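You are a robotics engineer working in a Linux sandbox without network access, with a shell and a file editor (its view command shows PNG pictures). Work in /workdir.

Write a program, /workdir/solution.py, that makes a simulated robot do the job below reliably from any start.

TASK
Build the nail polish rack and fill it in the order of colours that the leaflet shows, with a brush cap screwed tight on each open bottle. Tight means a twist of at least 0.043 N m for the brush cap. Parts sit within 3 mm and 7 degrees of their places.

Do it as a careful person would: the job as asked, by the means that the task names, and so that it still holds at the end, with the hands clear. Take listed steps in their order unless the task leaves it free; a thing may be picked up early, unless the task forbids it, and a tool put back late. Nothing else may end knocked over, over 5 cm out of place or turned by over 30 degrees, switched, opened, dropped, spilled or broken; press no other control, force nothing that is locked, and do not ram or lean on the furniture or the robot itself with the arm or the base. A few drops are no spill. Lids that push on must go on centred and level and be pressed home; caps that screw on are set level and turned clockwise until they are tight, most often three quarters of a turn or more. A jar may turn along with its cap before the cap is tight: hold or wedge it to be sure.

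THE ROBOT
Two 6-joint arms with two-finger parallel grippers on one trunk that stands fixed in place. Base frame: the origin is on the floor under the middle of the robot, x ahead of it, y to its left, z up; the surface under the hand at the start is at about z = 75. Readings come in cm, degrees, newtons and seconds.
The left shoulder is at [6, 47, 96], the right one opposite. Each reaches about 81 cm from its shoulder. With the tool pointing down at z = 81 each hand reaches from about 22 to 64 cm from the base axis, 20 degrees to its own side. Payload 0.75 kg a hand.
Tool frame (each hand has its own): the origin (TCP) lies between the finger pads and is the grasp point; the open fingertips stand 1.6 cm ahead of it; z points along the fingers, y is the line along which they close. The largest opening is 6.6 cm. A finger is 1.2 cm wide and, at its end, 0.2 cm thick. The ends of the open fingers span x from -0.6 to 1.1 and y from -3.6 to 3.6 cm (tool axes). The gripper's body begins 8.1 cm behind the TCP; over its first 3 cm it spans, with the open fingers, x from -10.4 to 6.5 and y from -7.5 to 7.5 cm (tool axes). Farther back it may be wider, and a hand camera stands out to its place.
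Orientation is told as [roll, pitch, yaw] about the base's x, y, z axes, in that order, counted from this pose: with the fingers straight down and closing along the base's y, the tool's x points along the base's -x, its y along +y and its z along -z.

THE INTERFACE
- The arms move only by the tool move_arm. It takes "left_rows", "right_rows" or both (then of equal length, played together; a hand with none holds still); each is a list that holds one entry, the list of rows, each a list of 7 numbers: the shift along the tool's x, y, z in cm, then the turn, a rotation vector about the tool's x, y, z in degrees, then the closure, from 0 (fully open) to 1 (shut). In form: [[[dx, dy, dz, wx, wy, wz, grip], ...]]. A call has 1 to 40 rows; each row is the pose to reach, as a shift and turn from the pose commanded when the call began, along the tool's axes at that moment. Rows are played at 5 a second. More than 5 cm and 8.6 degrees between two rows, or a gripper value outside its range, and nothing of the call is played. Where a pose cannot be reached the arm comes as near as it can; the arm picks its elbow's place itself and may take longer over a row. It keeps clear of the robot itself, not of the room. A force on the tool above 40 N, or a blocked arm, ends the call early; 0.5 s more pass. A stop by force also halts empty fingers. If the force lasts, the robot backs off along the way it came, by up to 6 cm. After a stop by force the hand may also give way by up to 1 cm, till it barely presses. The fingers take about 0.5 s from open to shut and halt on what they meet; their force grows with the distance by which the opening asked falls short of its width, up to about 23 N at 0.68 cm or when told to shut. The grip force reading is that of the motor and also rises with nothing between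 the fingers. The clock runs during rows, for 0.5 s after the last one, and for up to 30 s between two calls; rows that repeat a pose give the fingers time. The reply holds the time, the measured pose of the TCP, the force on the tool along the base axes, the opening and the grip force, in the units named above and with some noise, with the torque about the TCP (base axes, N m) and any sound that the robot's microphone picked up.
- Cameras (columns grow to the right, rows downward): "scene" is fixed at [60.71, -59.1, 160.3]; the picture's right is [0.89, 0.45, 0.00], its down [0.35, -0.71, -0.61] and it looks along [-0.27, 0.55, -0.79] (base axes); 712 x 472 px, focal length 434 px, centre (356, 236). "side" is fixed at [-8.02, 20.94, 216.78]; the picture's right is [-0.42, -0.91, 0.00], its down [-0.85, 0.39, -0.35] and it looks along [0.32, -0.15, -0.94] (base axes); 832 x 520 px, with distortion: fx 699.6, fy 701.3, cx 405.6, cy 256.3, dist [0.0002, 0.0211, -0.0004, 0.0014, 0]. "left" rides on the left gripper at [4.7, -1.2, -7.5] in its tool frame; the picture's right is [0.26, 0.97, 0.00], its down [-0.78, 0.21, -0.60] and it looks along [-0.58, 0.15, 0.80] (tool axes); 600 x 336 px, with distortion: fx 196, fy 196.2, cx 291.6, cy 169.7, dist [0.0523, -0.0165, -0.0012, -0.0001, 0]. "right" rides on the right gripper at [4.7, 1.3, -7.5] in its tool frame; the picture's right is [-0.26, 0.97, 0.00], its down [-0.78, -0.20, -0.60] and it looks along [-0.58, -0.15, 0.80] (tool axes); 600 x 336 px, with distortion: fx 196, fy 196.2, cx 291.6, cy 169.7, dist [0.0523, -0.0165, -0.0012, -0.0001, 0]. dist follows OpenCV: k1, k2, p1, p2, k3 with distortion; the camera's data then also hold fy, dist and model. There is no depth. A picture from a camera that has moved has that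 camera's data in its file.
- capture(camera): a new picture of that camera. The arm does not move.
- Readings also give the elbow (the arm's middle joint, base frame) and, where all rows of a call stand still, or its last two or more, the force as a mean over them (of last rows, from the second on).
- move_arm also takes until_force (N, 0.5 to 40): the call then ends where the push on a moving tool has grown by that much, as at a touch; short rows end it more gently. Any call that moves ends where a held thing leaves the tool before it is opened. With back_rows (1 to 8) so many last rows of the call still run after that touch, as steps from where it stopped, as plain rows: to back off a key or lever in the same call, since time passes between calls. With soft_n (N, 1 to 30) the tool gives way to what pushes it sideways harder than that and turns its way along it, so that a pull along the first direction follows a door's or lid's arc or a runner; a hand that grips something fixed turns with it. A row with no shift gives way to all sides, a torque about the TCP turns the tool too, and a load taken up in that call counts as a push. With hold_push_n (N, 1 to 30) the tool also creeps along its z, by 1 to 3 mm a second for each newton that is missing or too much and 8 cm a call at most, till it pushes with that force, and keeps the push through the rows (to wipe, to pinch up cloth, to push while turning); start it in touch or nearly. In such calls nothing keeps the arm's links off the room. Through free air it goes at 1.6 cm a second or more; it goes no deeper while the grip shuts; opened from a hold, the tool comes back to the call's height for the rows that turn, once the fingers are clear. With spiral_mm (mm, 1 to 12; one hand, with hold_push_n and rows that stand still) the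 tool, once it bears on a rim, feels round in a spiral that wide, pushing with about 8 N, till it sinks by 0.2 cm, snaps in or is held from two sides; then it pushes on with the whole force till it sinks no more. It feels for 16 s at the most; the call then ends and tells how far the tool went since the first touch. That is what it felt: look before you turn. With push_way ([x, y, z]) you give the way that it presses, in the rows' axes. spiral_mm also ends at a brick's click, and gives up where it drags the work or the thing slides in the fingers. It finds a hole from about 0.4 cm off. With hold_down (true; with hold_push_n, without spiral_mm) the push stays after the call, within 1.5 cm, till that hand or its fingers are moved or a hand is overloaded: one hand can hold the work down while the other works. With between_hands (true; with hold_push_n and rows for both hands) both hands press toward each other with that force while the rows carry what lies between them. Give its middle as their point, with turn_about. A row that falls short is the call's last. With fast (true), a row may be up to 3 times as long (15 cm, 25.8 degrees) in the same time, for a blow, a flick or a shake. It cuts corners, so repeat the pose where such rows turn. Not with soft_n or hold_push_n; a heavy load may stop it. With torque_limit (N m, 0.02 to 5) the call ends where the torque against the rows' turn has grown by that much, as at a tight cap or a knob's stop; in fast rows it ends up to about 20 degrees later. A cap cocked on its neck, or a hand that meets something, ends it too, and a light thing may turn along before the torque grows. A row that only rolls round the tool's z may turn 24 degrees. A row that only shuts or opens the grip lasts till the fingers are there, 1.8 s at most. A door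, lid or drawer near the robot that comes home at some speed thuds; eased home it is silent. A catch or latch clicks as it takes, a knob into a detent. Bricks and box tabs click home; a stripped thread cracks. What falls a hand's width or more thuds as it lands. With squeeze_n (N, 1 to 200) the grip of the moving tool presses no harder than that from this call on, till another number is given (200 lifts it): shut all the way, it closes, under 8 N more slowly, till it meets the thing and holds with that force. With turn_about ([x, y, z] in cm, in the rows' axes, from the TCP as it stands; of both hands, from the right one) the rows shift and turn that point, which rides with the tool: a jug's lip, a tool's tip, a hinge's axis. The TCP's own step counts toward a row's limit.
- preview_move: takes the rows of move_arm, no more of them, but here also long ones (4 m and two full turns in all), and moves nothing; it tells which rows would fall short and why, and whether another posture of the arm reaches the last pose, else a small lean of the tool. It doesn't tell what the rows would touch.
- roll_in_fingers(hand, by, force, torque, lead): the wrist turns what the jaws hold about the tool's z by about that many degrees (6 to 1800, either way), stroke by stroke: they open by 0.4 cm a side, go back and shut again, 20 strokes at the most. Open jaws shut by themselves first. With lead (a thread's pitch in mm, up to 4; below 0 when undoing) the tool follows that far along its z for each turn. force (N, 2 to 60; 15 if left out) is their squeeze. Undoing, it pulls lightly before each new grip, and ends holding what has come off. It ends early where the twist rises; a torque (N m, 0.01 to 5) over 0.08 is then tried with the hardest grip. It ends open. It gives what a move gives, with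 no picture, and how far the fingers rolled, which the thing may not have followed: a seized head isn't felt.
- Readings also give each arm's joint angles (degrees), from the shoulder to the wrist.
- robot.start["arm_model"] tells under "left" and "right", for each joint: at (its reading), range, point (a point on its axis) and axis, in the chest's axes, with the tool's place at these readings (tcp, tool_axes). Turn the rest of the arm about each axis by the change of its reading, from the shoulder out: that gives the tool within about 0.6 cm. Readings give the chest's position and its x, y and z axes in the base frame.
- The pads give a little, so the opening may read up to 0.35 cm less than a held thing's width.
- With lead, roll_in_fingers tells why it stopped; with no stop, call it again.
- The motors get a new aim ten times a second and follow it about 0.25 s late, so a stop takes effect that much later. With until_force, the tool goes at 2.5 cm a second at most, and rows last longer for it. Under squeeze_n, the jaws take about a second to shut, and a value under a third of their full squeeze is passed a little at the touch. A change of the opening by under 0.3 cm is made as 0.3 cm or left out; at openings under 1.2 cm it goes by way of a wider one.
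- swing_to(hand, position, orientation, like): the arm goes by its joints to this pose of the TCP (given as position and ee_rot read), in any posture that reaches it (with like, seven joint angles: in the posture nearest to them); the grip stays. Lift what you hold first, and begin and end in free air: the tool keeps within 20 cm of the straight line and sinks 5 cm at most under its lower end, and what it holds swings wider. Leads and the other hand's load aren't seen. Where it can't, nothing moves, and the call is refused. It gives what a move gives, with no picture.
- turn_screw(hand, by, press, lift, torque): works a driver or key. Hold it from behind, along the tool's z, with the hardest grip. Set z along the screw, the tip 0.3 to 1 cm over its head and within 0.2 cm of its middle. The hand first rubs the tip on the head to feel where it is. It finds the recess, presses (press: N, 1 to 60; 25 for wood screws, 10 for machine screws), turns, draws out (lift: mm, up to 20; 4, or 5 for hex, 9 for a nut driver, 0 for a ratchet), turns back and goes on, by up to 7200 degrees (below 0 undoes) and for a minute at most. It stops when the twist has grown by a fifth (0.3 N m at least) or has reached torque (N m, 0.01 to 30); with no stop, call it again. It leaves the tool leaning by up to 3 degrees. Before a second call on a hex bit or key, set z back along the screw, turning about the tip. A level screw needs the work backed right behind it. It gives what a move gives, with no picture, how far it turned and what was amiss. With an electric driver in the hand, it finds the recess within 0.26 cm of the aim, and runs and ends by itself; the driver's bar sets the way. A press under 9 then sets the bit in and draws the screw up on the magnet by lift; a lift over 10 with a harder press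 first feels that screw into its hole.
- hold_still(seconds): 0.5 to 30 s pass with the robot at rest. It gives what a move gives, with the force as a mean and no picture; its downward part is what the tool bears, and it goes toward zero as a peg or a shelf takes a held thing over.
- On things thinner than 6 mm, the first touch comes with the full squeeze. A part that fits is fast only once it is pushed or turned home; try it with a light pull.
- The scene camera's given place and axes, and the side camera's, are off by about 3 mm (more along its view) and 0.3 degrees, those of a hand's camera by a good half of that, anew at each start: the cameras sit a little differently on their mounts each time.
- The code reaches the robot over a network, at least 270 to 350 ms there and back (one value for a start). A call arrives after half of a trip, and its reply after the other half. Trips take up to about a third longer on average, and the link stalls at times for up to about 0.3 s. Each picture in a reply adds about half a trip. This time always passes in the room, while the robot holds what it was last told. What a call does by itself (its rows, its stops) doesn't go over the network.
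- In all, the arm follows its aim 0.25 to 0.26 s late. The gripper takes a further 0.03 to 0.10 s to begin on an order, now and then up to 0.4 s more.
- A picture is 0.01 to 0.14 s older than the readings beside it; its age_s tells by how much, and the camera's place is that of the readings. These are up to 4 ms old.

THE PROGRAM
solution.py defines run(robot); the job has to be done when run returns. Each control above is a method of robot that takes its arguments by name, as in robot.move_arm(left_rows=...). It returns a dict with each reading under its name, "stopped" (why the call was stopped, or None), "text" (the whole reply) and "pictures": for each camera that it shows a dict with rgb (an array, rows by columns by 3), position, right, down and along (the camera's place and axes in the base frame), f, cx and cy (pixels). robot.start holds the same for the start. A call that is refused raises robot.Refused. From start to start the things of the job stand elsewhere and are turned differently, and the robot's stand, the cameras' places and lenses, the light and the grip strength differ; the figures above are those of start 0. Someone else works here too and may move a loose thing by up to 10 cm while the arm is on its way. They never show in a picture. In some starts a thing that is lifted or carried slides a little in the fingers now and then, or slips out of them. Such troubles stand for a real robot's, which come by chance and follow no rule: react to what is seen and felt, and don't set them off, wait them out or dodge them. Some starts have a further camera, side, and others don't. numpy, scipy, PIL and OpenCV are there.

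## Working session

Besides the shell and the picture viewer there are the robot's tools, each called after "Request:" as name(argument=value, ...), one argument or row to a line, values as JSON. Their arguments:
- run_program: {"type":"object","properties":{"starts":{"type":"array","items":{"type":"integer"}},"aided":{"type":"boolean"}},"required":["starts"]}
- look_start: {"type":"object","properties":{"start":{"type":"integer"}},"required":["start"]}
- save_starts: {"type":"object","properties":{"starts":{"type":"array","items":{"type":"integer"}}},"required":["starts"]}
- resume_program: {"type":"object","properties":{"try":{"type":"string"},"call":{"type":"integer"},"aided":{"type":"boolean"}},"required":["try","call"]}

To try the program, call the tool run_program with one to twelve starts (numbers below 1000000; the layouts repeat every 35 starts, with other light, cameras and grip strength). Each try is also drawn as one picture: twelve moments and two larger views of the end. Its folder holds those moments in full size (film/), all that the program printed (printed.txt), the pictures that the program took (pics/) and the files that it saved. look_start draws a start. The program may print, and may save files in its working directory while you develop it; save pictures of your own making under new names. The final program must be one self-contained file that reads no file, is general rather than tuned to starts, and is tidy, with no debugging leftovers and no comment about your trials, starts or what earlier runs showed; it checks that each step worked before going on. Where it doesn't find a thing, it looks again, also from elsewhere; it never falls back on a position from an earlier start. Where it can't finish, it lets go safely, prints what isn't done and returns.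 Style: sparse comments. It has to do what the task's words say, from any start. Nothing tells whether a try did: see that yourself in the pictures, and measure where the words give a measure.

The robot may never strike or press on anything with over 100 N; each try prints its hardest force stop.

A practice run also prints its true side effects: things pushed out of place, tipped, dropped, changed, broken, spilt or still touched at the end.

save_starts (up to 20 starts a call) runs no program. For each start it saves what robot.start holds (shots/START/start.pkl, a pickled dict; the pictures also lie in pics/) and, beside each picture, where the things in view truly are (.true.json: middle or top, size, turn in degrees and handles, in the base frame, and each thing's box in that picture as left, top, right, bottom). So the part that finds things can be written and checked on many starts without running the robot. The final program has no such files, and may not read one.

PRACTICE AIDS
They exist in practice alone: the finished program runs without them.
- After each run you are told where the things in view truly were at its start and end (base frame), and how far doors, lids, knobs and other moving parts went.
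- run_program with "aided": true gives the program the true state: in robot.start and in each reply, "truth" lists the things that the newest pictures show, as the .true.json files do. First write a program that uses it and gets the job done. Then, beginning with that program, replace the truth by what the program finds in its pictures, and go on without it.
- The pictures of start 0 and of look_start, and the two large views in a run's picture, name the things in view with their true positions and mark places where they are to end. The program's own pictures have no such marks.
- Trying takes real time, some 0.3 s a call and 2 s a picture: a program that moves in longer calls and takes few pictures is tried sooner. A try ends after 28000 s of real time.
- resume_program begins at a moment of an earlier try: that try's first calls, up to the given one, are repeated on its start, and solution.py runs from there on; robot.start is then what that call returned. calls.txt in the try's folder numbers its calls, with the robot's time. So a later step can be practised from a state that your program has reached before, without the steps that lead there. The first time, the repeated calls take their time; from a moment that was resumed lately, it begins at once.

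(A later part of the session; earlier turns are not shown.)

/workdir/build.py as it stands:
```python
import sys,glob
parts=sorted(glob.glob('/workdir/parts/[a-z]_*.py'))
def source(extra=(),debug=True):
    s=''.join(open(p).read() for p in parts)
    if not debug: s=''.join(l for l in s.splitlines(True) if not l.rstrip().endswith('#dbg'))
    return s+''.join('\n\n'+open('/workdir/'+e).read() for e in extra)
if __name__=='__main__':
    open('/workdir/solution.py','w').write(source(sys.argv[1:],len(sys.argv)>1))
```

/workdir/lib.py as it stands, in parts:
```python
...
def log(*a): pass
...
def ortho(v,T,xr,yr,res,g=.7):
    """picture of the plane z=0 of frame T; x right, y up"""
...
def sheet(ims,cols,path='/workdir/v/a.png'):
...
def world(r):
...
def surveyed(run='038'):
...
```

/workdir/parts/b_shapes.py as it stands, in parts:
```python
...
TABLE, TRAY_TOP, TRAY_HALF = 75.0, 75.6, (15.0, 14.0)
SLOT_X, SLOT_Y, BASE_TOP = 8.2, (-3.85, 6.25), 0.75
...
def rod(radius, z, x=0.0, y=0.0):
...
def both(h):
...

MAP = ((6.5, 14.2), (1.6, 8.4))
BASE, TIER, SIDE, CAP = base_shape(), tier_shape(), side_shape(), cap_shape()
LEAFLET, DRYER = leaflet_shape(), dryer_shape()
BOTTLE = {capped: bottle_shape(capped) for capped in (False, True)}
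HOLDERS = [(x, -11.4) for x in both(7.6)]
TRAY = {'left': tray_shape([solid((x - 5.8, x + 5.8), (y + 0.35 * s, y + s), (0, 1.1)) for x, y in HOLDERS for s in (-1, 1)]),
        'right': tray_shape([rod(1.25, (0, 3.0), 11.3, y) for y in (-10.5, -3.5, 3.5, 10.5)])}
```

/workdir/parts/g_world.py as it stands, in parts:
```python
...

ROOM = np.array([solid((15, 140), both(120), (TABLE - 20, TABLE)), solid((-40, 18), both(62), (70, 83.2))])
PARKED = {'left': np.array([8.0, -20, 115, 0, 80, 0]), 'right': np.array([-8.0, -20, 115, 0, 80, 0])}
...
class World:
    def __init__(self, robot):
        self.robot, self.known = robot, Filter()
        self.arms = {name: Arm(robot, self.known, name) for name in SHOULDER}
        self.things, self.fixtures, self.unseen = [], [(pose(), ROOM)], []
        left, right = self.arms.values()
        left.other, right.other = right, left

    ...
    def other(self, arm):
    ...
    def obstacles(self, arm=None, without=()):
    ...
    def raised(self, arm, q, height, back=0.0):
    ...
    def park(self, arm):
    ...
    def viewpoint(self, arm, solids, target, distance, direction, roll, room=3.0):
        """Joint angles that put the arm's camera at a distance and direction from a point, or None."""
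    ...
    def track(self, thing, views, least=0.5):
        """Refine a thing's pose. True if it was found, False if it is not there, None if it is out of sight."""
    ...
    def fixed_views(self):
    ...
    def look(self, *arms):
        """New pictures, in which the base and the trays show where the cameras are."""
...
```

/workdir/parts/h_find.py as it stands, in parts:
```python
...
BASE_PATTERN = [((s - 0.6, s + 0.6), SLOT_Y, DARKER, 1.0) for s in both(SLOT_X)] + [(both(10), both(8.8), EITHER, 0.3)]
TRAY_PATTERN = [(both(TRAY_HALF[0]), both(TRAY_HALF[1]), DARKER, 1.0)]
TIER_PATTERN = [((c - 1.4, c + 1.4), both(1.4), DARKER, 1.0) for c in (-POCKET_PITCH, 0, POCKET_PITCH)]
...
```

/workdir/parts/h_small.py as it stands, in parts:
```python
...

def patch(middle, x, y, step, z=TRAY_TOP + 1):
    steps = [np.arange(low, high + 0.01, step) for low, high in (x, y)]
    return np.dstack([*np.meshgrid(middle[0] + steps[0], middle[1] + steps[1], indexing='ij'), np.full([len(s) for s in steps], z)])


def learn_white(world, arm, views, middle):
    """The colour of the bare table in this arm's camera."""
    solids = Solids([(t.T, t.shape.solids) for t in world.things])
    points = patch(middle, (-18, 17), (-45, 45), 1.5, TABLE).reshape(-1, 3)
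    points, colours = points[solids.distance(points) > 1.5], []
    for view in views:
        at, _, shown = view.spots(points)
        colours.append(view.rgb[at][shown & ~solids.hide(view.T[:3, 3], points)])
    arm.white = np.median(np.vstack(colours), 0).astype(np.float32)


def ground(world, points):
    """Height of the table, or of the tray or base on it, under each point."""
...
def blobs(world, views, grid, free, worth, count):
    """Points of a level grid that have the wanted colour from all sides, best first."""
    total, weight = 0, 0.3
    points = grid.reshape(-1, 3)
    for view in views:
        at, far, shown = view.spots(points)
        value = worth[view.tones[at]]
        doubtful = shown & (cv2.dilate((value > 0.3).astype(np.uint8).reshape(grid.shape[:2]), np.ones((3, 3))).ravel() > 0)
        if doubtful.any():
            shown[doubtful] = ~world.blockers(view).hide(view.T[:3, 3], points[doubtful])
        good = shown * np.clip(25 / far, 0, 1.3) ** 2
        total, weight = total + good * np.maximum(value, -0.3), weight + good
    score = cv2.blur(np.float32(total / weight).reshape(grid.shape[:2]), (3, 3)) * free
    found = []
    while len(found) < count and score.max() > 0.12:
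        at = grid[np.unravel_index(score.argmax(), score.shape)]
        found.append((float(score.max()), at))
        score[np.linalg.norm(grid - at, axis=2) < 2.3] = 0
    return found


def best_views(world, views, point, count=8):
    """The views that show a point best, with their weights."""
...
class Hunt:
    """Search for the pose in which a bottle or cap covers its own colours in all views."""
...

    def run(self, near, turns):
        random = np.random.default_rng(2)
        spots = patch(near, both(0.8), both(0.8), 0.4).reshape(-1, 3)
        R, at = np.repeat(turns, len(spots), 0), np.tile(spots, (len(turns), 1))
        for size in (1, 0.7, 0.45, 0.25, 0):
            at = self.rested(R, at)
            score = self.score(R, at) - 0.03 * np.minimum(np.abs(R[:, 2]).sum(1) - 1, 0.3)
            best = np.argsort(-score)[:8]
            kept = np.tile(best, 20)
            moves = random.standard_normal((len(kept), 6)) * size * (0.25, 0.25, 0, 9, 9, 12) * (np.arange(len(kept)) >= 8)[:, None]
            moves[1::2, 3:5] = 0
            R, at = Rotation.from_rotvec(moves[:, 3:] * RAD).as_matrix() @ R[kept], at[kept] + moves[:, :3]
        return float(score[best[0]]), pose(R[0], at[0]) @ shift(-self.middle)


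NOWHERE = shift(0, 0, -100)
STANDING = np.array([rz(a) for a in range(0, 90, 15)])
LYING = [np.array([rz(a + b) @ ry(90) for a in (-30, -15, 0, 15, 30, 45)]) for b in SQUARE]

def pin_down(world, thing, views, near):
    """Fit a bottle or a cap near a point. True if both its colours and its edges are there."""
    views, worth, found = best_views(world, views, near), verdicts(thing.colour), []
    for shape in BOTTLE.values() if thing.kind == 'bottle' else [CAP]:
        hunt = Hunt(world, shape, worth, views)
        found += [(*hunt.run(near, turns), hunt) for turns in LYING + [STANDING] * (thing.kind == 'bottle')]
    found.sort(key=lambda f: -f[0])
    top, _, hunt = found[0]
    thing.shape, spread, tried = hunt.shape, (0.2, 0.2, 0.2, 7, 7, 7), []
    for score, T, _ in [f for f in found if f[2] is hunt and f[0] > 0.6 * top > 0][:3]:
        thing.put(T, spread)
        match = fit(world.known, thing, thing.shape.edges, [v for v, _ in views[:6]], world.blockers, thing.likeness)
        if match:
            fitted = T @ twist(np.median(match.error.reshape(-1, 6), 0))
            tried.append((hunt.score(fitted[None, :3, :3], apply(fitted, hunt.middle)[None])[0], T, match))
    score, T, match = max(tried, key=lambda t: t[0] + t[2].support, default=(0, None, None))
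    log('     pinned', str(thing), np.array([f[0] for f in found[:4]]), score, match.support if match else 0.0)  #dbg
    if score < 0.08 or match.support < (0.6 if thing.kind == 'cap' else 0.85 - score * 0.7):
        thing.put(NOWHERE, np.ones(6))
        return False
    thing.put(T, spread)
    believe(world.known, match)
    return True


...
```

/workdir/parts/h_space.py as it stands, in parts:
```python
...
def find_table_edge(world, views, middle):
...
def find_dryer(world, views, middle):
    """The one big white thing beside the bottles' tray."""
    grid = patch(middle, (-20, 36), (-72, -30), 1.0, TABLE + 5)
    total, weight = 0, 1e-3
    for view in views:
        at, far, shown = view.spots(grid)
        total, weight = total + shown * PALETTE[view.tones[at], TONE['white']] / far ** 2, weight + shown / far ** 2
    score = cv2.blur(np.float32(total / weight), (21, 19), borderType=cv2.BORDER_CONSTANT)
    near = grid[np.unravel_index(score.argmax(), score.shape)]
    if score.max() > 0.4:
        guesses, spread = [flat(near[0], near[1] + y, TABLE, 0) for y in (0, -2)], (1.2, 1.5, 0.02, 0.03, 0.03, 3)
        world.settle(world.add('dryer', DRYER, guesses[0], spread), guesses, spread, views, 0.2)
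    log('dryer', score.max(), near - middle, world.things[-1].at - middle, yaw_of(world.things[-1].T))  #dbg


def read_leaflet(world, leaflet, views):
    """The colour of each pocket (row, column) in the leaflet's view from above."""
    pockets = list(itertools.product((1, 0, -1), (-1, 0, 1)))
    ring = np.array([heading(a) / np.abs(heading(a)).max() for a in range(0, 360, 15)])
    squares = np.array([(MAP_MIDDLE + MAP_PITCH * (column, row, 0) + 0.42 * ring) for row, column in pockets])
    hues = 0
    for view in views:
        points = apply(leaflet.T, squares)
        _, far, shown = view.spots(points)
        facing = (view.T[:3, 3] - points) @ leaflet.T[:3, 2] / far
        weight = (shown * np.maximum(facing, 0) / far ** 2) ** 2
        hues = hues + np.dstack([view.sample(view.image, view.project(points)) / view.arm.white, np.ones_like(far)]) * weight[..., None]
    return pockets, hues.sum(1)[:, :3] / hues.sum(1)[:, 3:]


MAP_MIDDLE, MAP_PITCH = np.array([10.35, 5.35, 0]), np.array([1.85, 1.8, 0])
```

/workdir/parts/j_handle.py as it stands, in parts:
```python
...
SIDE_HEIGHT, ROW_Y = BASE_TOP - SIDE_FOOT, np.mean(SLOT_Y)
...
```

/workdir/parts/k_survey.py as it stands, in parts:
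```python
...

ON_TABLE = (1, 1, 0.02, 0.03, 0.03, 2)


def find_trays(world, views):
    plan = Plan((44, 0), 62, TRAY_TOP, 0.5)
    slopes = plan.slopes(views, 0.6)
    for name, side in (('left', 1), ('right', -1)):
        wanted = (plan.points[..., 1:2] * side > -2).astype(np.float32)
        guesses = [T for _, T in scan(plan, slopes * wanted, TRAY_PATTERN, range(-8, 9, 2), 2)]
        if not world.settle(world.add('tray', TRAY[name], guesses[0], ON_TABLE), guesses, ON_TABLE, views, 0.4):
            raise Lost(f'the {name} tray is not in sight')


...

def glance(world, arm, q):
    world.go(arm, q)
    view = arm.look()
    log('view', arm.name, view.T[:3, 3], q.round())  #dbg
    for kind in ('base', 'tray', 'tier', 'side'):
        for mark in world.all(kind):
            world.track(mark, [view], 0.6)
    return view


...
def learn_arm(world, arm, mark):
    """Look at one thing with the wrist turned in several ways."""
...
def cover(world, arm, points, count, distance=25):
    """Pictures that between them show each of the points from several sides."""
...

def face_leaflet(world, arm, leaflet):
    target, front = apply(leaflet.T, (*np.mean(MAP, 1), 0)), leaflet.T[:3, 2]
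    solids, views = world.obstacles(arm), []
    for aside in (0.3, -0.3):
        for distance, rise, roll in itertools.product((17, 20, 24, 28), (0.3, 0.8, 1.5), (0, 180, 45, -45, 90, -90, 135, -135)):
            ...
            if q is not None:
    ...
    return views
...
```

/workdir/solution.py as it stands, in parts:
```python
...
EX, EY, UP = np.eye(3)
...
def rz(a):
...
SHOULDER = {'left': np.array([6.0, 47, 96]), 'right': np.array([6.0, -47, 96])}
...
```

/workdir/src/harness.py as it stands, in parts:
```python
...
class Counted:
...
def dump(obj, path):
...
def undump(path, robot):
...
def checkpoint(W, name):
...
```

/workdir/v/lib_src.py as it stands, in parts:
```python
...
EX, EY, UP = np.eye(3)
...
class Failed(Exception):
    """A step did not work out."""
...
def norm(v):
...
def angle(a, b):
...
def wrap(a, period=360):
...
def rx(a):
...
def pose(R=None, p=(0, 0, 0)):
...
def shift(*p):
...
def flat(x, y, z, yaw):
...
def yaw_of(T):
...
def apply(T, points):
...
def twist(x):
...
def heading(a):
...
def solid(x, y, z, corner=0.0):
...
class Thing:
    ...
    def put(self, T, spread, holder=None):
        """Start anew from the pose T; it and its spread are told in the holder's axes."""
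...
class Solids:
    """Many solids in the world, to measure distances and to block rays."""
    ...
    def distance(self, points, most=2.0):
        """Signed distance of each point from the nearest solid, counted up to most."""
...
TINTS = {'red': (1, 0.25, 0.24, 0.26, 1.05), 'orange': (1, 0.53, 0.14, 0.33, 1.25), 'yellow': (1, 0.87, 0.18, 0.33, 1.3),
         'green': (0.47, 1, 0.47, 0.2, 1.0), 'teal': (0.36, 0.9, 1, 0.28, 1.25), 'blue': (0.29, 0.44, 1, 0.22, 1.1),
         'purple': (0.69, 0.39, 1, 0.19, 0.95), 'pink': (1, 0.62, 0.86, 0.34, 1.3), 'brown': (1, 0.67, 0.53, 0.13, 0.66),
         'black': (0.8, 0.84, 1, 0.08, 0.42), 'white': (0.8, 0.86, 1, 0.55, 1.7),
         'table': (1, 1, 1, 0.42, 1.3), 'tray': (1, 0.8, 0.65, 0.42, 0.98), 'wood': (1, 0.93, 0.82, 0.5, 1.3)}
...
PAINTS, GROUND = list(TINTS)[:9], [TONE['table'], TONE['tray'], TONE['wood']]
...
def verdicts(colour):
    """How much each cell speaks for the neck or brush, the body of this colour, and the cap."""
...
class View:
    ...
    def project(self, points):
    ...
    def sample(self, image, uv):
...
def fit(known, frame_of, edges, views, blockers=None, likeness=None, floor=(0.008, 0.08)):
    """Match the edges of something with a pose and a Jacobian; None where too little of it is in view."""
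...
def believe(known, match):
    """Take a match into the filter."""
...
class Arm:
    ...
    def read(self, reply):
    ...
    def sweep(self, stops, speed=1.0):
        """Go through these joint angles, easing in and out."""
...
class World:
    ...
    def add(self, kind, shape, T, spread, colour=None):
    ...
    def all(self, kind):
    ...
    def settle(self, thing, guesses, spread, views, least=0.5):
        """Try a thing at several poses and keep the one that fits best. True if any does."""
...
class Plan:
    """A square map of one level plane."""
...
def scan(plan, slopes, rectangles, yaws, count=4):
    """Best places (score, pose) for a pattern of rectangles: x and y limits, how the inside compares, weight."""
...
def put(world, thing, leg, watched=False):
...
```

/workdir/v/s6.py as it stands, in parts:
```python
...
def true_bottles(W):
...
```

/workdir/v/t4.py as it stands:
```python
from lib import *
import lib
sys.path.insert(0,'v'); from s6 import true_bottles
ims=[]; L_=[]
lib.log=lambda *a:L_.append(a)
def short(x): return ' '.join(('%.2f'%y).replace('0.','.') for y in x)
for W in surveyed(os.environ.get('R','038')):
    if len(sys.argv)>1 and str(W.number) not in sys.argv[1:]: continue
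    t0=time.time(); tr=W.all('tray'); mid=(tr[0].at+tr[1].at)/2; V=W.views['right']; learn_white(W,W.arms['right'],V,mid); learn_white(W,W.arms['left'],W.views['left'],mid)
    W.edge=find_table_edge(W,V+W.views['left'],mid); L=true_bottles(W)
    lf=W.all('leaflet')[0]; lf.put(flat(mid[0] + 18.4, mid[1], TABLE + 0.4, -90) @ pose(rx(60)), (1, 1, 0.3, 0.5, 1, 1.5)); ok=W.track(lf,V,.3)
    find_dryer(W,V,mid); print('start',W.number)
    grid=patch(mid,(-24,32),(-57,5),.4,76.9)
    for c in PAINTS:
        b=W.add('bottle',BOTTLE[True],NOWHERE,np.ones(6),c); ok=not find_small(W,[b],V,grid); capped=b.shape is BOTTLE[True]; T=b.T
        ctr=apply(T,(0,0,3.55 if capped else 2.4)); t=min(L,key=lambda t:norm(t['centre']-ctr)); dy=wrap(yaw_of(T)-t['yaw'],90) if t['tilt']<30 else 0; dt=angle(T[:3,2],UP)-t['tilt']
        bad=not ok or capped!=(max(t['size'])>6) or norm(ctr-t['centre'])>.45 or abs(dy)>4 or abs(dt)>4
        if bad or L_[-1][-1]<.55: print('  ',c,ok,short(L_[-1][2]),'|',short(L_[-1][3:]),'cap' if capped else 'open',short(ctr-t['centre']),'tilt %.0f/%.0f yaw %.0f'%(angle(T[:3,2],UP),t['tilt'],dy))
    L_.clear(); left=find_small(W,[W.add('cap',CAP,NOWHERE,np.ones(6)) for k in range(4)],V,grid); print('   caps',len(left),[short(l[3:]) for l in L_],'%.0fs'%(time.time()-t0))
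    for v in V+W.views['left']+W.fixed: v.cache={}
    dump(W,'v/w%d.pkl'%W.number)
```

View /workdir/v/a.png

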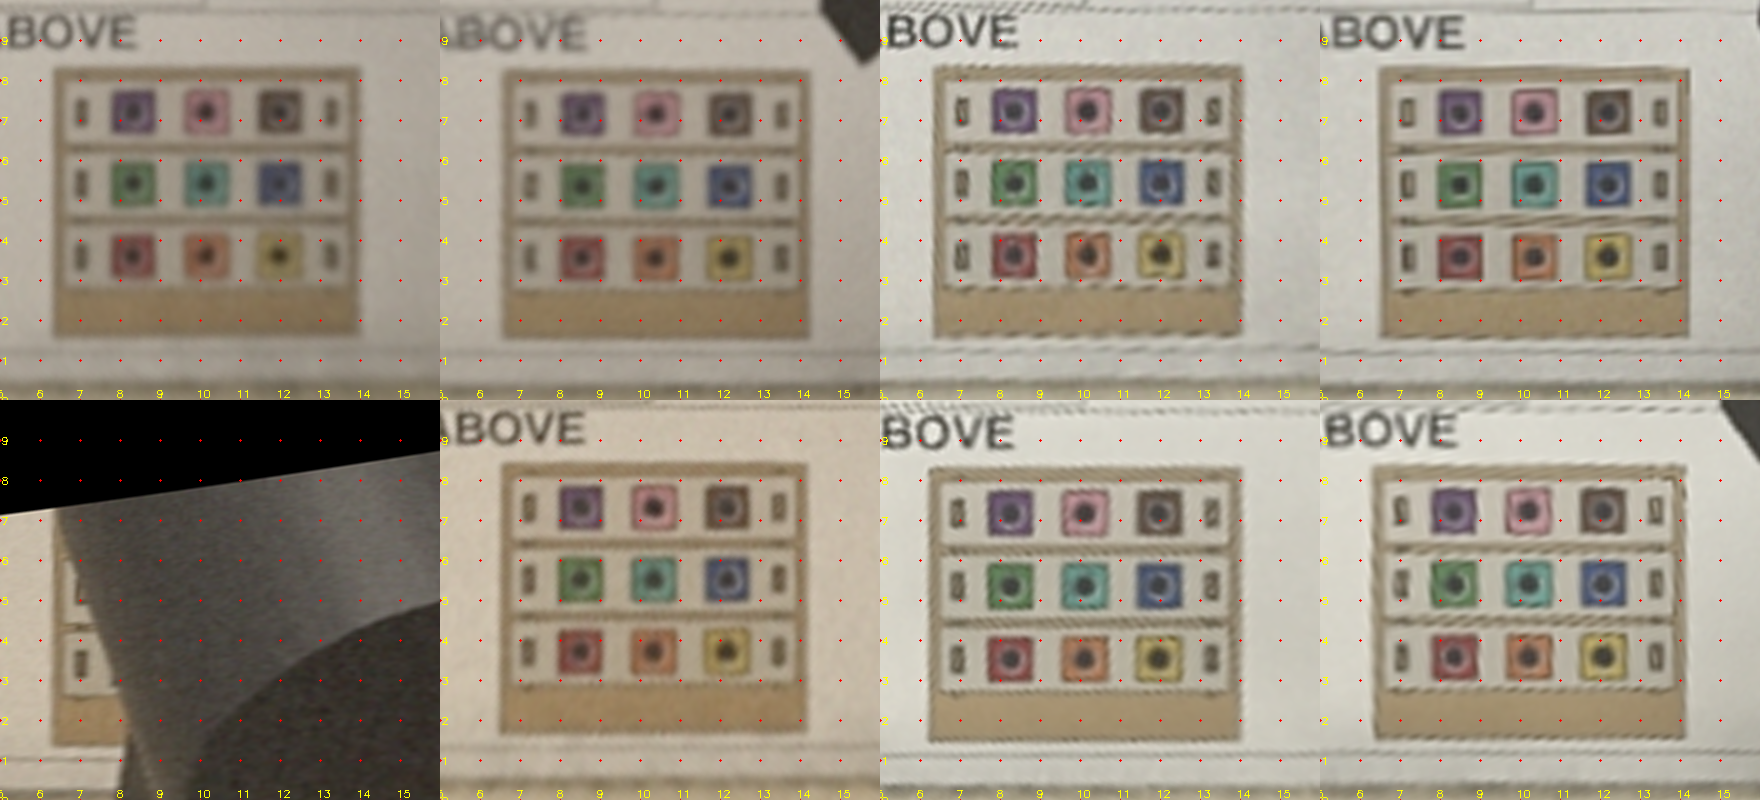

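```bash
cd /workdir && python3 - <<'E'
p='parts/h_space.py'; s=open(p).read()
s=s[:s.index("def read_leaflet(")]+'''def read_leaflet(leaflet, views):
    """The pocket (row, column) of each colour in the leaflet's view from above, in the order of filling."""
    pockets = list(itertools.product((1, 0, -1), (-1, 0, 1)))
    middles = np.array([MAP_MIDDLE + MAP_PITCH * (column, row, 0) for row, column in pockets])
    square = np.array([0.42 * heading(a) / np.abs(heading(a)).max() for a in range(0, 360, 15)])
    shifts = patch((0, 0), both(0.4), both(0.4), 0.05, 0).reshape(-1, 1, 3)
    total, weight = 0, 0
    for view in views:
        _, far, shown = view.spots(apply(leaflet.T, middles))
        facing = (view.T[:3, 3] - apply(leaflet.T, MAP_MIDDLE)) @ leaflet.T[:3, 2]
        if shown.all() and facing > 0.5 * far[4] and far[4] < 45:
            caps = view.sample(view.image, view.project(apply(leaflet.T, middles + shifts)))
            points = middles[:, None] + square + shifts[caps.sum((1, 2)).argmin()]
            seen = np.median(view.sample(view.image, view.project(apply(leaflet.T, points))), 1)
            total, weight = total + seen / view.arm.white / far[4] ** 4, weight + 1 / far[4] ** 4
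    if not weight:
        return None

    def relative(colours):
        light = np.log(colours + 0.08)
        light -= light.mean(0)
        hue = light - light.mean(1, keepdims=True)
        return np.c_[hue / hue.std(), 0.6 * light.mean(1) / light.mean(1).std()]

    wanted = relative(np.array([np.multiply(TINTS[name][:3], TINTS[name][4]) for name in PAINTS]))
    misfit = np.linalg.norm(relative(total / weight)[:, None] - wanted, axis=2)
    chosen = linear_sum_assignment(misfit ** 2)[1]
    log('leaflet', misfit[range(9), chosen], [PAINTS[k] for k in chosen])  #dbg
    return {PAINTS[k]: pocket for k, pocket in zip(chosen, pockets)} if misfit[range(9), chosen].mean() < 0.9 else None
'''
open(p,'w').write(s)
p='parts/b_shapes.py'; s=open(p).read()
s=s.replace("MAP = ((6.5, 14.2), (1.6, 8.4))","MAP, MAP_MIDDLE, MAP_PITCH = ((6.5, 14.15), (1.6, 8.35)), np.array([10.32, 5.4, 0]), np.array([1.83, 1.8, 0])")
s=s.replace("HOLDERS = [(x, -11.4) for x in both(7.6)]","HOLDERS = [(x, -11.4) for x in both(7.6)]\nSTANDS = [(11.45, y, 2.7) for y in (-10.5, -3.5, 3.5, 10.5)]")
s=s.replace("[rod(1.25, (0, 3.0), 11.3, y) for y in (-10.5, -3.5, 3.5, 10.5)]","[rod(1.25, (0, z), x, y) for x, y, z in STANDS]")
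open(p,'w').write(s)
p='parts/h_small.py'; s=open(p).read()
old=s[s.index("def pin_down("):]
new='''def pin_down(world, thing, views, near, stand=None):
    """Fit a bottle or a cap near a point, or in a stand. Gives its merit, its shape, its pose and the match."""
    views, worth, found = best_views(world, views, near), verdicts(thing.colour), []
    for shape in BOTTLE.values() if thing.kind == 'bottle' else [CAP]:
        hunt = Hunt(world, shape, worth, views)
        if stand is None:
            found += [(*hunt.run(near, turns), hunt) for turns in LYING + [STANDING] * (thing.kind == 'bottle')]
        else:
            found.append((hunt.score_of(stand), stand, hunt))
    found.sort(key=lambda f: -f[0])
    top, _, hunt = found[0]
    thing.shape, best = hunt.shape, (0,)
    for _, T, _ in [f for f in found if f[2] is hunt and f[0] > 0.6 * top > 0][:3]:
        thing.put(T, ROUGHLY)
        match = fit(world.known, thing, thing.shape.edges, [v for v, _ in views[:6]], world.blockers, thing.likeness)
        if match:
            score = hunt.score_of(T @ twist(np.median(match.error.reshape(-1, 6), 0)))
            log('     pinned', str(thing), np.array([f[0] for f in found[:4]]), score, match.support)  #dbg
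            if score > 0.05 and match.support > (0.62 if thing.kind == 'cap' else 0.55 - 0.2 * score):
                best = max(best, (score + match.support, hunt.shape, T, match), key=lambda b: b[0])
    thing.put(NOWHERE, ROUGHLY)
    return best


def find_small(world, thing, views, grid):
    """Look all over a grid for a bottle or a cap. True if it was found."""
    thing.put(NOWHERE, ROUGHLY)
    is_cap, best = thing.kind == 'cap', (0,)
    grid = grid - (0.7 * UP if is_cap else 0)
    solids = Solids([(t.T, t.shape.solids[t.kind in ('tray', 'base'):]) for t in world.things])
    free = (solids.distance(grid.reshape(-1, 3)).reshape(grid.shape[:2]) > 0.4) & (grid[..., 0] > world.edge + 1.2 * is_cap - 0.5)
    stands = [world.all('tray')[1].T @ shift(p) for p in STANDS] * is_cap
    spots = [(T[:3, 3] + 1.7 * UP, T) for T in stands if solids.distance(T[None, :3, 3] + 1.7 * UP)[0] > 0.3]
    for near, stand in spots + [(p, None) for p in blobs(world, views, grid, free, verdicts(thing.colour)[2 if is_cap else 1], 5)]:
        best = max(best, pin_down(world, thing, views, near, stand), key=lambda b: b[0])
        if best[0] > 1:
            break
    if best[0]:
        _, thing.shape, T, match = best
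        thing.put(T, ROUGHLY)
        believe(world.known, match)
    return best[0] > 0
'''
s=s.replace(old,new)
s=s.replace("found.append((float(score.max()), at))","found.append(at)")
s=s.replace("NOWHERE = shift(0, 0, -100)","NOWHERE, ROUGHLY = shift(0, 0, -100), (0.2, 0.2, 0.2, 7, 7, 7)")
s=s.replace("    def run(self, near, turns):","""    def score_of(self, T):
        return self.score(T[None, :3, :3], apply(T, self.middle)[None])[0]

    def run(self, near, turns):""")
open(p,'w').write(s)
open('v/t4.py','w').write('''from lib import *
import lib
sys.path.insert(0,'v'); from s6 import true_bottles
ims=[]; L_=[]
lib.log=lambda *a:L_.append(a)
def short(x): return ' '.join(('%.2f'%y).replace('0.','.') for y in x)
for W in surveyed(os.environ.get('R','038')):
    if len(sys.argv)>1 and str(W.number) not in sys.argv[1:]: continue
    t0=time.time(); tr=W.all('tray'); mid=(tr[0].at+tr[1].at)/2; V=W.views['right']; learn_white(W,W.arms['right'],V,mid); learn_white(W,W.arms['left'],W.views['left'],mid)
    W.edge=find_table_edge(W,V+W.views['left'],mid); L=true_bottles(W)
    lf=W.all('leaflet')[0]; ok=W.settle(lf,[flat(mid[0] + 18.4, mid[1], TABLE + 0.4, -90) @ pose(rx(60))], (1, 1, 0.3, 0.5, 1, 1.5),V,.3)
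    W.order=read_leaflet(lf,V); print('start',W.number,ok,short(L_[-1][1]),''.join(c[:2] for c in L_[-1][2])); find_dryer(W,V,mid)
    grid=patch(mid,(-24,32),(-57,5),.4,76.9)
    for c in PAINTS:
        b=W.add('bottle',BOTTLE[True],NOWHERE,np.ones(6),c); L_.clear(); ok=find_small(W,b,V,grid); capped=b.shape is BOTTLE[True]; T=b.T
        ctr=apply(T,(0,0,3.55 if capped else 2.4)); t=min(L,key=lambda t:norm(t['centre']-ctr)); dy=wrap(yaw_of(T)-t['yaw'],90) if t['tilt']<30 else 0; dt=angle(T[:3,2],UP)-t['tilt']
        bad=not ok or capped!=(max(t['size'])>6) or norm(ctr-t['centre'])>.45 or abs(dy)>4 or abs(dt)>4
        if bad or c=='brown': print('  ',c,ok,[short(l[3:]) for l in L_],'cap' if capped else 'open',short(ctr-t['centre']),'tilt %.0f/%.0f yaw %.0f'%(angle(T[:3,2],UP),t['tilt'],dy))
    L_.clear(); print('   caps',[find_small(W,W.add('cap',CAP,NOWHERE,np.ones(6)),V,grid) for k in range(4)],[short(l[3:]) for l in L_ if l[4]>.5],'%.0fs'%(time.time()-t0))
    for v in V+W.views['left']+W.fixed: v.cache={}
    dump(W,'v/w%d.pkl'%W.number)
''')
E
(./py v/t4.py 0 2 4 6 7 10 > v/o1.txt 2>&1 & ./py v/t4.py 11 13 15 16 22 26 > v/o2.txt 2>&1; wait); cat v/o1.txt v/o2.txt
```

```text
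start 0 True .30 .71 .21 .34 .58 .29 .45 .87 .35 pupibrgrteblreorye
   brown True ['.52 .82'] open .18 -.14 -.01 tilt 1/0 yaw 0
   caps [np.True_, np.True_, np.True_, np.True_] ['.30 .85', '.31 .82', '.14 .64', '.24 .85', '.24 .85', '.23 .89', '.22 .85', '.29 .84', '.26 .88'] 13s
start 2 True .36 .50 .14 .40 .50 .29 .30 .83 .45 pupibrgrteblreorye
   brown True ['.54 .92'] open .18 .04 -.01 tilt 1/0 yaw -1
   caps [np.True_, np.True_, np.True_, np.True_] ['.27 .84', '.29 .84', '.28 .82', '.38 .89', '.37 .90', '.29 .91', '.32 .84', '.35 .83', '.13 .67'] 13s
start 4 True .27 .62 .29 .39 .62 .29 .44 .81 .50 pupibrgrteblreorye
   brown True ['.55 .90', '.26 .50'] open -.21 -.04 -.03 tilt 1/0 yaw 0
   caps [np.True_, np.True_, np.True_, np.True_] ['.39 .93', '.37 .94', '.38 .87', '.37 .86', '.16 .76', '.35 .87', '.36 .87', '.30 .88', '.28 .86', '.29 .90'] 13s
start 6 True .38 .64 .24 .32 .52 .29 .40 .83 .51 pupibrgrteblreorye
   brown True ['.35 .76', '.36 .75', '.33 .40'] open -.07 .01 .00 tilt 92/90 yaw 0
   caps [np.True_, np.True_, np.True_, np.True_] ['.38 .91', '.22 .71', '.23 .72', '.32 .96', '.34 .95', '.31 .92', '.32 .92', '.23 .81', '.30 .90', '.29 .90', '.15 .67'] 12s
start 7 True .29 .48 .11 .35 .53 .30 .27 .80 .46 pupibrgrteblreorye
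   brown True ['.65 .85'] open -.22 -.03 -.02 tilt 1/0 yaw 2
   caps [np.True_, np.True_, np.True_, np.True_] ['.29 .96', '.30 .94', '.35 .95', '.34 .95', '.41 .94', '.38 .92', '.42 .94', '.25 .86', '.24 .84'] 12s
start 10 True .42 .59 .25 .33 .53 .29 .29 .82 .50 pupibrgrteblreorye
   brown True ['.36 .86'] open -.01 -.05 .01 tilt 0/0 yaw -1
   caps [np.True_, np.True_, np.True_, np.True_] ['.33 .90', '.33 .90', '.39 .87', '.40 .87', '.24 .73', '.38 .83', '.38 .81', '.21 .65', '.32 .92', '.33 .93'] 12s
start 11 True .38 .63 .17 .42 .58 .25 .46 .87 .49 pupibrgrteblreorye
   brown True ['.11 .61', '.03 .38', '.19 .39', '.11 .67', '.08 .31', '.16 .38'] open -.13 -.33 -.07 tilt 91/90 yaw 0
   caps [np.True_, np.True_, np.True_, np.True_] ['.28 .89', '.28 .90', '.20 .68', '.23 .89', '.24 .88', '.30 .90', '.29 .90', '.52 .92', '.51 .90', '.30 .80'] 15s
start 13 True .38 .61 .13 .46 .61 .21 .34 .85 .52 pupibrgrteblreorye
   brown True ['.70 .80'] open .20 -.14 -.07 tilt 0/0 yaw 2
   caps [np.True_, np.True_, np.True_, np.True_] ['.36 .85', '.36 .86', '.35 .84', '.39 .90', '.38 .90', '.34 .74', '.40 .87', '.39 .86', '.24 .86', '.25 .86'] 13s
start 15 True .30 .59 .15 .36 .54 .27 .32 .78 .49 pupibrgrteblreorye
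   brown True ['.63 .88'] open -.11 -.07 -.12 tilt 1/0 yaw -1
   caps [np.True_, np.True_, np.True_, np.True_] ['.40 .91', '.38 .90', '.38 .83', '.34 .79', '.32 .92', '.30 .92', '.40 .95', '.36 .95'] 12s
start 16 True .34 .71 .22 .34 .58 .26 .39 .90 .30 pupibrgrteblreorye
   brown True ['.46 .76'] open -.16 -.05 -.04 tilt 0/0 yaw -4
   caps [np.True_, np.True_, np.True_, np.True_] ['.26 .84', '.27 .84', '.24 .82', '.27 .90', '.28 .90', '.28 .86', '.29 .86', '.22 .90', '.21 .89', '.22 .68'] 13s
start 22 True .32 .57 .19 .42 .55 .21 .35 .86 .48 pupibrgrteblreorye
   brown True ['.46 .87', '.27 .36', '.36 .32'] open .01 .03 -.04 tilt 17/18 yaw 0
   caps [np.True_, np.True_, np.True_, np.True_] ['.48 .86', '.48 .85', '.46 .83', '.44 .88', '.45 .88', '.43 .92', '.41 .91', '.39 .92', '.40 .92'] 14s
start 26 True .33 .67 .23 .40 .63 .28 .35 .88 .38 pupibrgrteblreorye
   orange True ['1.00 .70', '1.02 .64'] cap .09 -.01 -.15 tilt 86/81 yaw 0
   brown True ['.71 .77'] open .14 -.07 .02 tilt 1/0 yaw 2
   caps [np.True_, np.True_, np.True_, np.True_] ['.05 .84', '.41 .88', '.42 .84', '.26 .70', '.05 .85', '.34 .88', '.34 .89', '.05 .85', '.26 .95', '.27 .94', '.05 .85'] 13s
```

```bash
cd /workdir
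cat > v/u7.py <<'E'
from lib import *
ims=[]
for n in (10,11):
    W=undump('v/w%d.pkl'%n,None)
    for v in W.fixed:
        im=ortho(v,shift(0,0,83.2),(-20,30),(-70,70),6,.5); grid(im,(-20,30),(-70,70),6,10); ims.append(im)
sheet(ims,4)
E
./py v/u7.py; sed -n 1,30p lst.py; ls runs | tail -3; du -sh runs; df -h . | tail -1
```

```text
import json,sys,glob
for s in range(35):
    T={}
    for f in glob.glob(f'shots/{s}/pics/*.true.json'):
        for t in json.load(open(f))['things']:
            T[(t['name'],tuple(t['centre']))]=t
    print('== start',s, len(glob.glob(f'shots/{s}/pics/*.png')))
    for n in ['polish rack base','stepped side','pocket tier','polish bottle','brush cap']:
        L=[t for k,t in T.items() if k[0]==n]
        print('  ',n[:12],' '.join('(%.0f,%.0f,%.1f|%d,%d%s)'%(*t['centre'],t['yaw'],t['tilt'],'o' if t['size'][2]==4.8 else '') for t in L))
    o=[k for k in T if k[0] not in ['polish rack base','stepped side','pocket tier','polish bottle','brush cap']]
    if o: print(o)
038_start4
038_start6
038_start7
1.6G	runs
/dev/vda        252G  3.5G   78G   5% /
```

View /workdir/v/a.png

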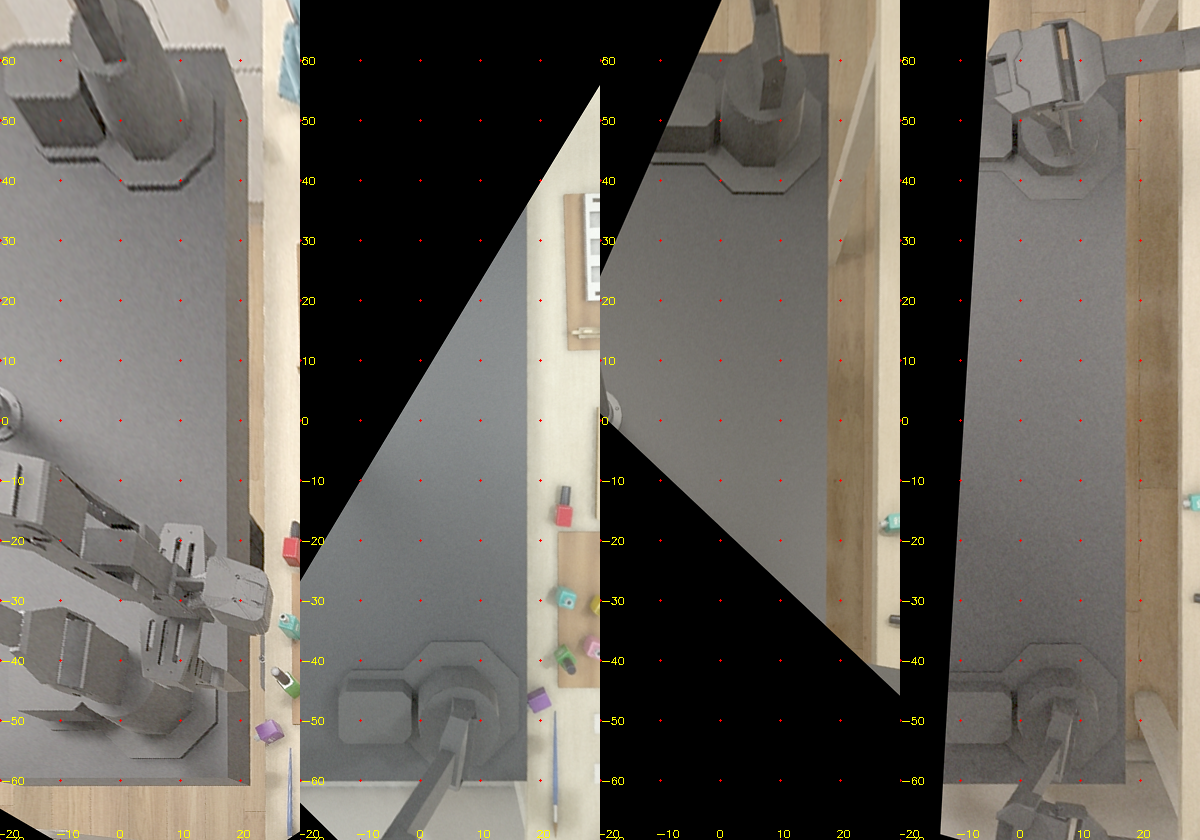

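```bash
cd /workdir && python3 - <<'E'
p='parts/h_small.py'; s=open(p).read()
s=s.replace("            score = hunt.score_of(T @ twist(np.median(match.error.reshape(-1, 6), 0)))\n","            score = hunt.score_of(T @ twist(np.median(match.error.reshape(-1, 6), 0))) + 0.2 * (stand is not None)\n")
s=s.replace("f[0] > 0.6 * top > 0][:3]","f[0] > max(top - 0.4 * abs(top), -0.15)][:3]")
open(p,'w').write(s)

p='parts/h_space.py'; s=open(p).read()
s=s.replace("""        world.settle(world.add('dryer', DRYER, guesses[0], spread), guesses, spread, views, 0.2)
    log('dryer', score.max(), near - middle, world.things[-1].at - middle, yaw_of(world.things[-1].T))  #dbg
""","""        world.settle(world.add('dryer', DRYER, guesses[0], spread), guesses, spread, views, 0.2)
""")
open(p,'w').write(s)

p='parts/k_survey.py'; s=open(p).read()
a=s.index("def find_trays("); b=s.index("def glance(")
s=s[:a]+'''def find_tray(world, tray, side, views):
    plan = Plan((44, 0), 62, TRAY_TOP, 0.5)
    slopes = plan.slopes(views, 0.6) * (plan.points[..., 1:2] * side > -2)
    return world.settle(tray, [T for _, T in scan(plan, slopes, TRAY_PATTERN, range(-8, 9, 2), 2)], ON_TABLE, views, 0.4)


def find_base(world, base, views, near, reach):
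    plan = Plan(near, reach + 14, TABLE + 2 * BASE_TOP, 0.25)
    found = scan(plan, plan.slopes(views, 0.3), BASE_PATTERN, range(0, 360, 4), 2)
    reverse = shift(0, 2 * ROW_Y, 0) @ pose(rz(180))
    guesses = [shift(0, 0, -BASE_TOP) @ T @ way for _, T in found for way in (pose(), reverse)]
    if any(thing.holder is base for thing in world.things):
        guesses += [shift(x, y, 0) @ base.T for x, y in itertools.product((-1.5, 0, 1.5), repeat=2)]
    return world.settle(base, guesses, (0.6, 0.6, 0.02, 0.03, 0.03, 3), views)


def find_tier(world, tier, views, near, reach):
    plan = Plan(near, reach + 10, TRAY_TOP + 1.4, 0.2)
    others = Solids([(t.T, t.shape.solids) for t in world.all('tier')])
    for _, T in scan(plan, plan.slopes(views, 0.25), TIER_PATTERN, range(0, 180, 3), 9):
        T[2, 3] = ground(world, apply(T, [(-5, 0, 0), (5, 0, 0)])).mean() + 0.8
        if others.distance(apply(T, [(-6, 0, 0), (0, 0, 0), (6, 0, 0)])).min() > 0.8:
            if world.settle(tier, [T], (0.3, 0.3, 0.3, 4, 4, 2), views):
                return True
    return False


def holder_poses(world, side):
    """The ways in which a side can stand in a free holder."""
    poses = [world.all('tray')[0].T @ flat(x, y, 4.5, yaw) for x, y in HOLDERS for yaw in (-90, 90)]
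    return [T for T in poses if all(norm(t.at - T[:3, 3]) > 4 for t in world.all('side') if t is not side)]


def find_side(world, side, views):
    return world.settle(side, holder_poses(world, side), (0.4, 0.15, 0.1, 1, 1, 1), views, 0.35)


def find(world, thing, views, near, reach):
    """Search the pictures for a thing within some reach of a point."""
    if thing.kind == 'base':
        return find_base(world, thing, views, near, reach)
    thing.put(NOWHERE, ROUGHLY)
    if thing.kind == 'tier':
        found = find_tier(world, thing, views, near, reach)
    elif thing.kind == 'side':
        found = find_side(world, thing, views)
    else:
        found = find_small(world, thing, views, patch(near, both(reach), both(reach), 0.4, TABLE + 1.9))
    if not found:
        thing.put(NOWHERE, ROUGHLY)
    log('find', str(thing), found, thing.at, angle(thing.T[:3, 2], UP))  #dbg
    return found


def seek(world, thing, near, reach=11):
    """Look for a thing round a point, then farther off and with the other hand."""
    if thing.kind != 'base':
        thing.put(NOWHERE, ROUGHLY)
    world.unseen.append((shift(near[0], near[1], TABLE), np.array([solid(both(40), both(40), (0, 9))])))
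    try:
        arms = sorted(world.arms.values(), key=lambda arm: norm(near - SHOULDER[arm.name]))
        views = []
        for arm, farther, count in ((arms[0], 0, 4), (arms[0], 10, 6), (arms[1], 10, 5), (arms[0], 25, 10), (arms[1], 25, 8)):
            points = patch(near, both(reach + farther), both(reach + farther), 3).reshape(-1, 3)
            world.park(world.other(arm))
            views += cover(world, arm, points[points[:, 0] > world.edge], count)
            if find(world, thing, views, near, reach + farther):
                return
    finally:
        world.unseen.pop()
    raise Failed(f'the {thing} cannot be found')


'''+s[b:]
s=s.replace("""    for kind in ('base', 'tray', 'tier', 'side'):
        for mark in world.all(kind):
            world.track(mark, [view], 0.6)
    return view""","""    for kind in ('base', 'tray', 'tier', 'side'):
        for mark in world.all(kind):
            world.track(mark, [view], 0.6)
    return view""")
s=s.replace("    log('view', arm.name, view.T[:3, 3], q.round())  #dbg\n","")
s=s[:s.index("def face_leaflet(")]+'''def face_leaflet(world, arm, leaflet, asides):
    target, front = apply(leaflet.T, MAP_MIDDLE), leaflet.T[:3, 2]
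    solids, views = world.obstacles(arm), []
    for aside in asides:
        for distance, rise, roll in itertools.product((17, 20, 24, 28), (0.3, 0.8, 1.5), (0, 180, 45, -45, 90, -90, 135, -135)):
            q = world.viewpoint(arm, solids, target, distance, front + rise * UP + aside * EY, roll, 2)
            if q is not None:
                views.append(glance(world, arm, q))
                break
    return views


def find_workplace(world):
    """Find the trays and the base from afar; if need be, with the arms swung aside and their cameras too."""
    left, right = (world.add('tray', TRAY[name], NOWHERE, ON_TABLE) for name in ('left', 'right'))
    base = world.add('base', BASE, NOWHERE, ON_TABLE)
    for swing in (0, 35, -35):
        for arm in world.arms.values():
            arm.sweep([world.raised(arm, arm.q, 6), PARKED[arm.name] + np.sign(SHOULDER[arm.name][1]) * swing * np.eye(6)[0]])
        views = world.fixed_views() + [arm.look() for arm in world.arms.values() if swing]
        if find_tray(world, left, 1, views) and find_tray(world, right, -1, views):
            world.middle = (left.at + right.at) / 2
            if find_base(world, base, views, world.middle, 12):
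                return base
    raise Failed('the base and the trays are not in sight')


def find_order(world, leaflet, views):
    left, right = world.arms.values()
    for arm, asides in ((right, (0.3, -0.3)), (right, (0, 0.6)), (left, (0, 0.3, 0.6))):
        views += face_leaflet(world, arm, leaflet, asides)
        world.settle(leaflet, [leaflet.T], LEAFLET_SPREAD, views, 0.3)
        order = read_leaflet(leaflet, views)
        if order:
            return order
    raise Failed('the leaflet cannot be read')


def survey(world):
    """Find everything, and learn from it where the hands truly are. Gives each colour's pocket."""
    left, right = world.arms.values()
    base, trays = find_workplace(world), world.all('tray')
    middle = world.middle
    world.unseen = [(shift(middle), np.array([solid((-25, 50), both(75), (0, 10))]))]
    leaflet = world.add('leaflet', LEAFLET, flat(middle[0] + 18.4, middle[1], TABLE + 0.4, -90) @ pose(rx(60)), LEAFLET_SPREAD)
    parts = [world.add(kind, shape, NOWHERE, ROUGHLY) for kind, shape in [('tier', TIER)] * 3 + [('side', SIDE)] * 2]

    views = learn_arm(world, left, base) + cover(world, left, patch(trays[0].at, (-18, 24), (-14, 16), 3), 5)
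    missing = [(part, trays[0].at) for part in parts if not find(world, part, views[-5:] if part.kind == 'tier' else views, trays[0].at, 20)]
    learn_white(world, left, views)
    world.park(left)

    others, views = views, learn_arm(world, right, base)
    world.settle(leaflet, [leaflet.T], LEAFLET_SPREAD, others + views, 0.3)
    views += cover(world, right, patch(middle, (-21, 29), (-54, -2), 3), 12)
    learn_white(world, right, views)
    order = find_order(world, leaflet, views)
    world.edge = find_table_edge(world, others + views)
    find_dryer(world, views)
    heap = middle + (4, -27, 0)
    bottles = [world.add('bottle', BOTTLE[True], NOWHERE, ROUGHLY, colour) for colour in PAINTS]
    missing += [(bottle, heap) for bottle in bottles if not find(world, bottle, views, heap, 32)]
    for thing, near in missing:
        seek(world, thing, near, 20)
    for cap in [world.add('cap', CAP, NOWHERE, ROUGHLY) for bottle in bottles if bottle.shape is BOTTLE[False]]:
        if not find(world, cap, views, heap, 32):
            seek(world, cap, heap, 20)
    world.unseen = [(shift(middle), CLUTTER)]
    world.park(right)
    world.views = others, views  #dbg
    return order
'''
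s=s.replace("ON_TABLE = (1, 1, 0.02, 0.03, 0.03, 2)\n","""ON_TABLE, LEAFLET_SPREAD = (1, 1, 0.02, 0.03, 0.03, 2), (1, 1, 0.3, 0.5, 1, 1.5)
# Beyond the workplace stand other people's things.
CLUTTER = np.array([solid((36, 90), both(120), (0, 22)), solid((-25, 36), (60, 120), (0, 12)), solid((-25, 36), (-120, -66), (0, 10))])
""")
open(p,'w').write(s)

p='parts/h_small.py'; s=open(p).read()
s=s.replace("def learn_white(world, arm, views, middle):","def learn_white(world, arm, views):").replace("points = patch(middle, (-18, 17)","points = patch(world.middle, (-18, 17)")
open(p,'w').write(s)
p='parts/h_space.py'; s=open(p).read()
s=s.replace("views, middle):","views):").replace("patch(middle,","patch(world.middle,")
open(p,'w').write(s)
p='parts/g_world.py'; s=open(p).read()
s=s.replace("ROOM = np.array([solid((15, 140), both(120), (TABLE - 20, TABLE)), solid((-40, 18), both(62), (70, 83.2))])",
"ROOM = np.array([solid((15, 140), both(120), (TABLE - 20, TABLE)), solid((-40, 17.8), both(61), (70, 83.2)),\n                 *(rod(6.5, (83, 100), *shoulder[:2]) for shoulder in SHOULDER.values())])")
s=s.replace("        self.things, self.fixtures, self.unseen = [], [(pose(), ROOM)], []\n","        self.things, self.fixtures, self.unseen, self.kept_free = [], [(pose(), ROOM)], [], []\n        self.middle, self.edge = None, 0.0\n")
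open(p,'w').write(s)
E
cat > src/y1.py <<'E'
def run(robot):
    R=Counted(robot); W=World(R); TR={}
    cap=robot.capture
    class Rob:
        start=robot.start; Refused=robot.Refused
        def __getattr__(s,k): return getattr(robot,k)
        def capture(s,**a):
            r=cap(**a)
            for t in r.get('truth',[]): TR[(t['name'],tuple(np.round(t['centre'],0)))]=t
            return r
    R.r=Rob()
    try:
        W.order=survey(W)
    except Exception:
        log(traceback.format_exc()); print('FAIL'); return
    W.truth=list(TR.values())
    for v in W.views[0]+W.views[1]: v.cache={}
    base=W.all('base')[0]; off=(base.at-[t for t in W.truth if t['name']=='polish rack base'][0]['centre'])*(1,1,0)
    for t in W.things:
        n={'tier':'pocket tier','side':'stepped side','base':'polish rack base','bottle':'polish bottle'}.get(t.kind)
        if n:
            c=t.at if t.kind!='bottle' else apply(t.T,(0,0,3.55 if t.shape is BOTTLE[True] else 2.4))
            u=min([x for x in W.truth if x['name']==n],key=lambda x:norm(x['centre']+off-c)); d=c-off-u['centre']; dt=angle(t.T[:3,2],UP)-u['tilt']
            dy=wrap(yaw_of(t.T)-u['yaw'],{'tier':180,'bottle':90}.get(t.kind,360))*(u['tilt']<30)
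            log('RES','BAD' if norm(d)>.45 or abs(dy)>5 or abs(dt)>5 else 'ok',str(t),d,dy,dt)
    log('ORDER',''.join(c[:2] for c in W.order),len(W.all('cap')))
    checkpoint(W,'surveyed')
E
python3 build.py src/harness.py src/y1.py; grep -n "def source" -A18 build.py; cat lg
```

```text
3:def source(extra=(),debug=True):
4-    s=''.join(open(p).read() for p in parts)
5-    if not debug: s=''.join(l for l in s.splitlines(True) if not l.rstrip().endswith('#dbg'))
6-    return s+''.join('\n\n'+open('/workdir/'+e).read() for e in extra)
7-if __name__=='__main__':
8-    open('/workdir/solution.py','w').write(source(sys.argv[1:],len(sys.argv)>1))
#!/bin/bash
# lg RUN [grep pattern]
f=$(ls -d /workdir/runs/$1*| head -1)/log.txt
grep -E "${2:-.}" $f | sed -E 's/miss None //; s/ e \[[^]]*\]//; s/np.float64\(([-0-9.]{1,5})[0-9]*\)/\1/g; s/  */ /g; s/\[ /[/g; s/([ [-])0\./\1./g' | cut -c1-${3:-150}
```

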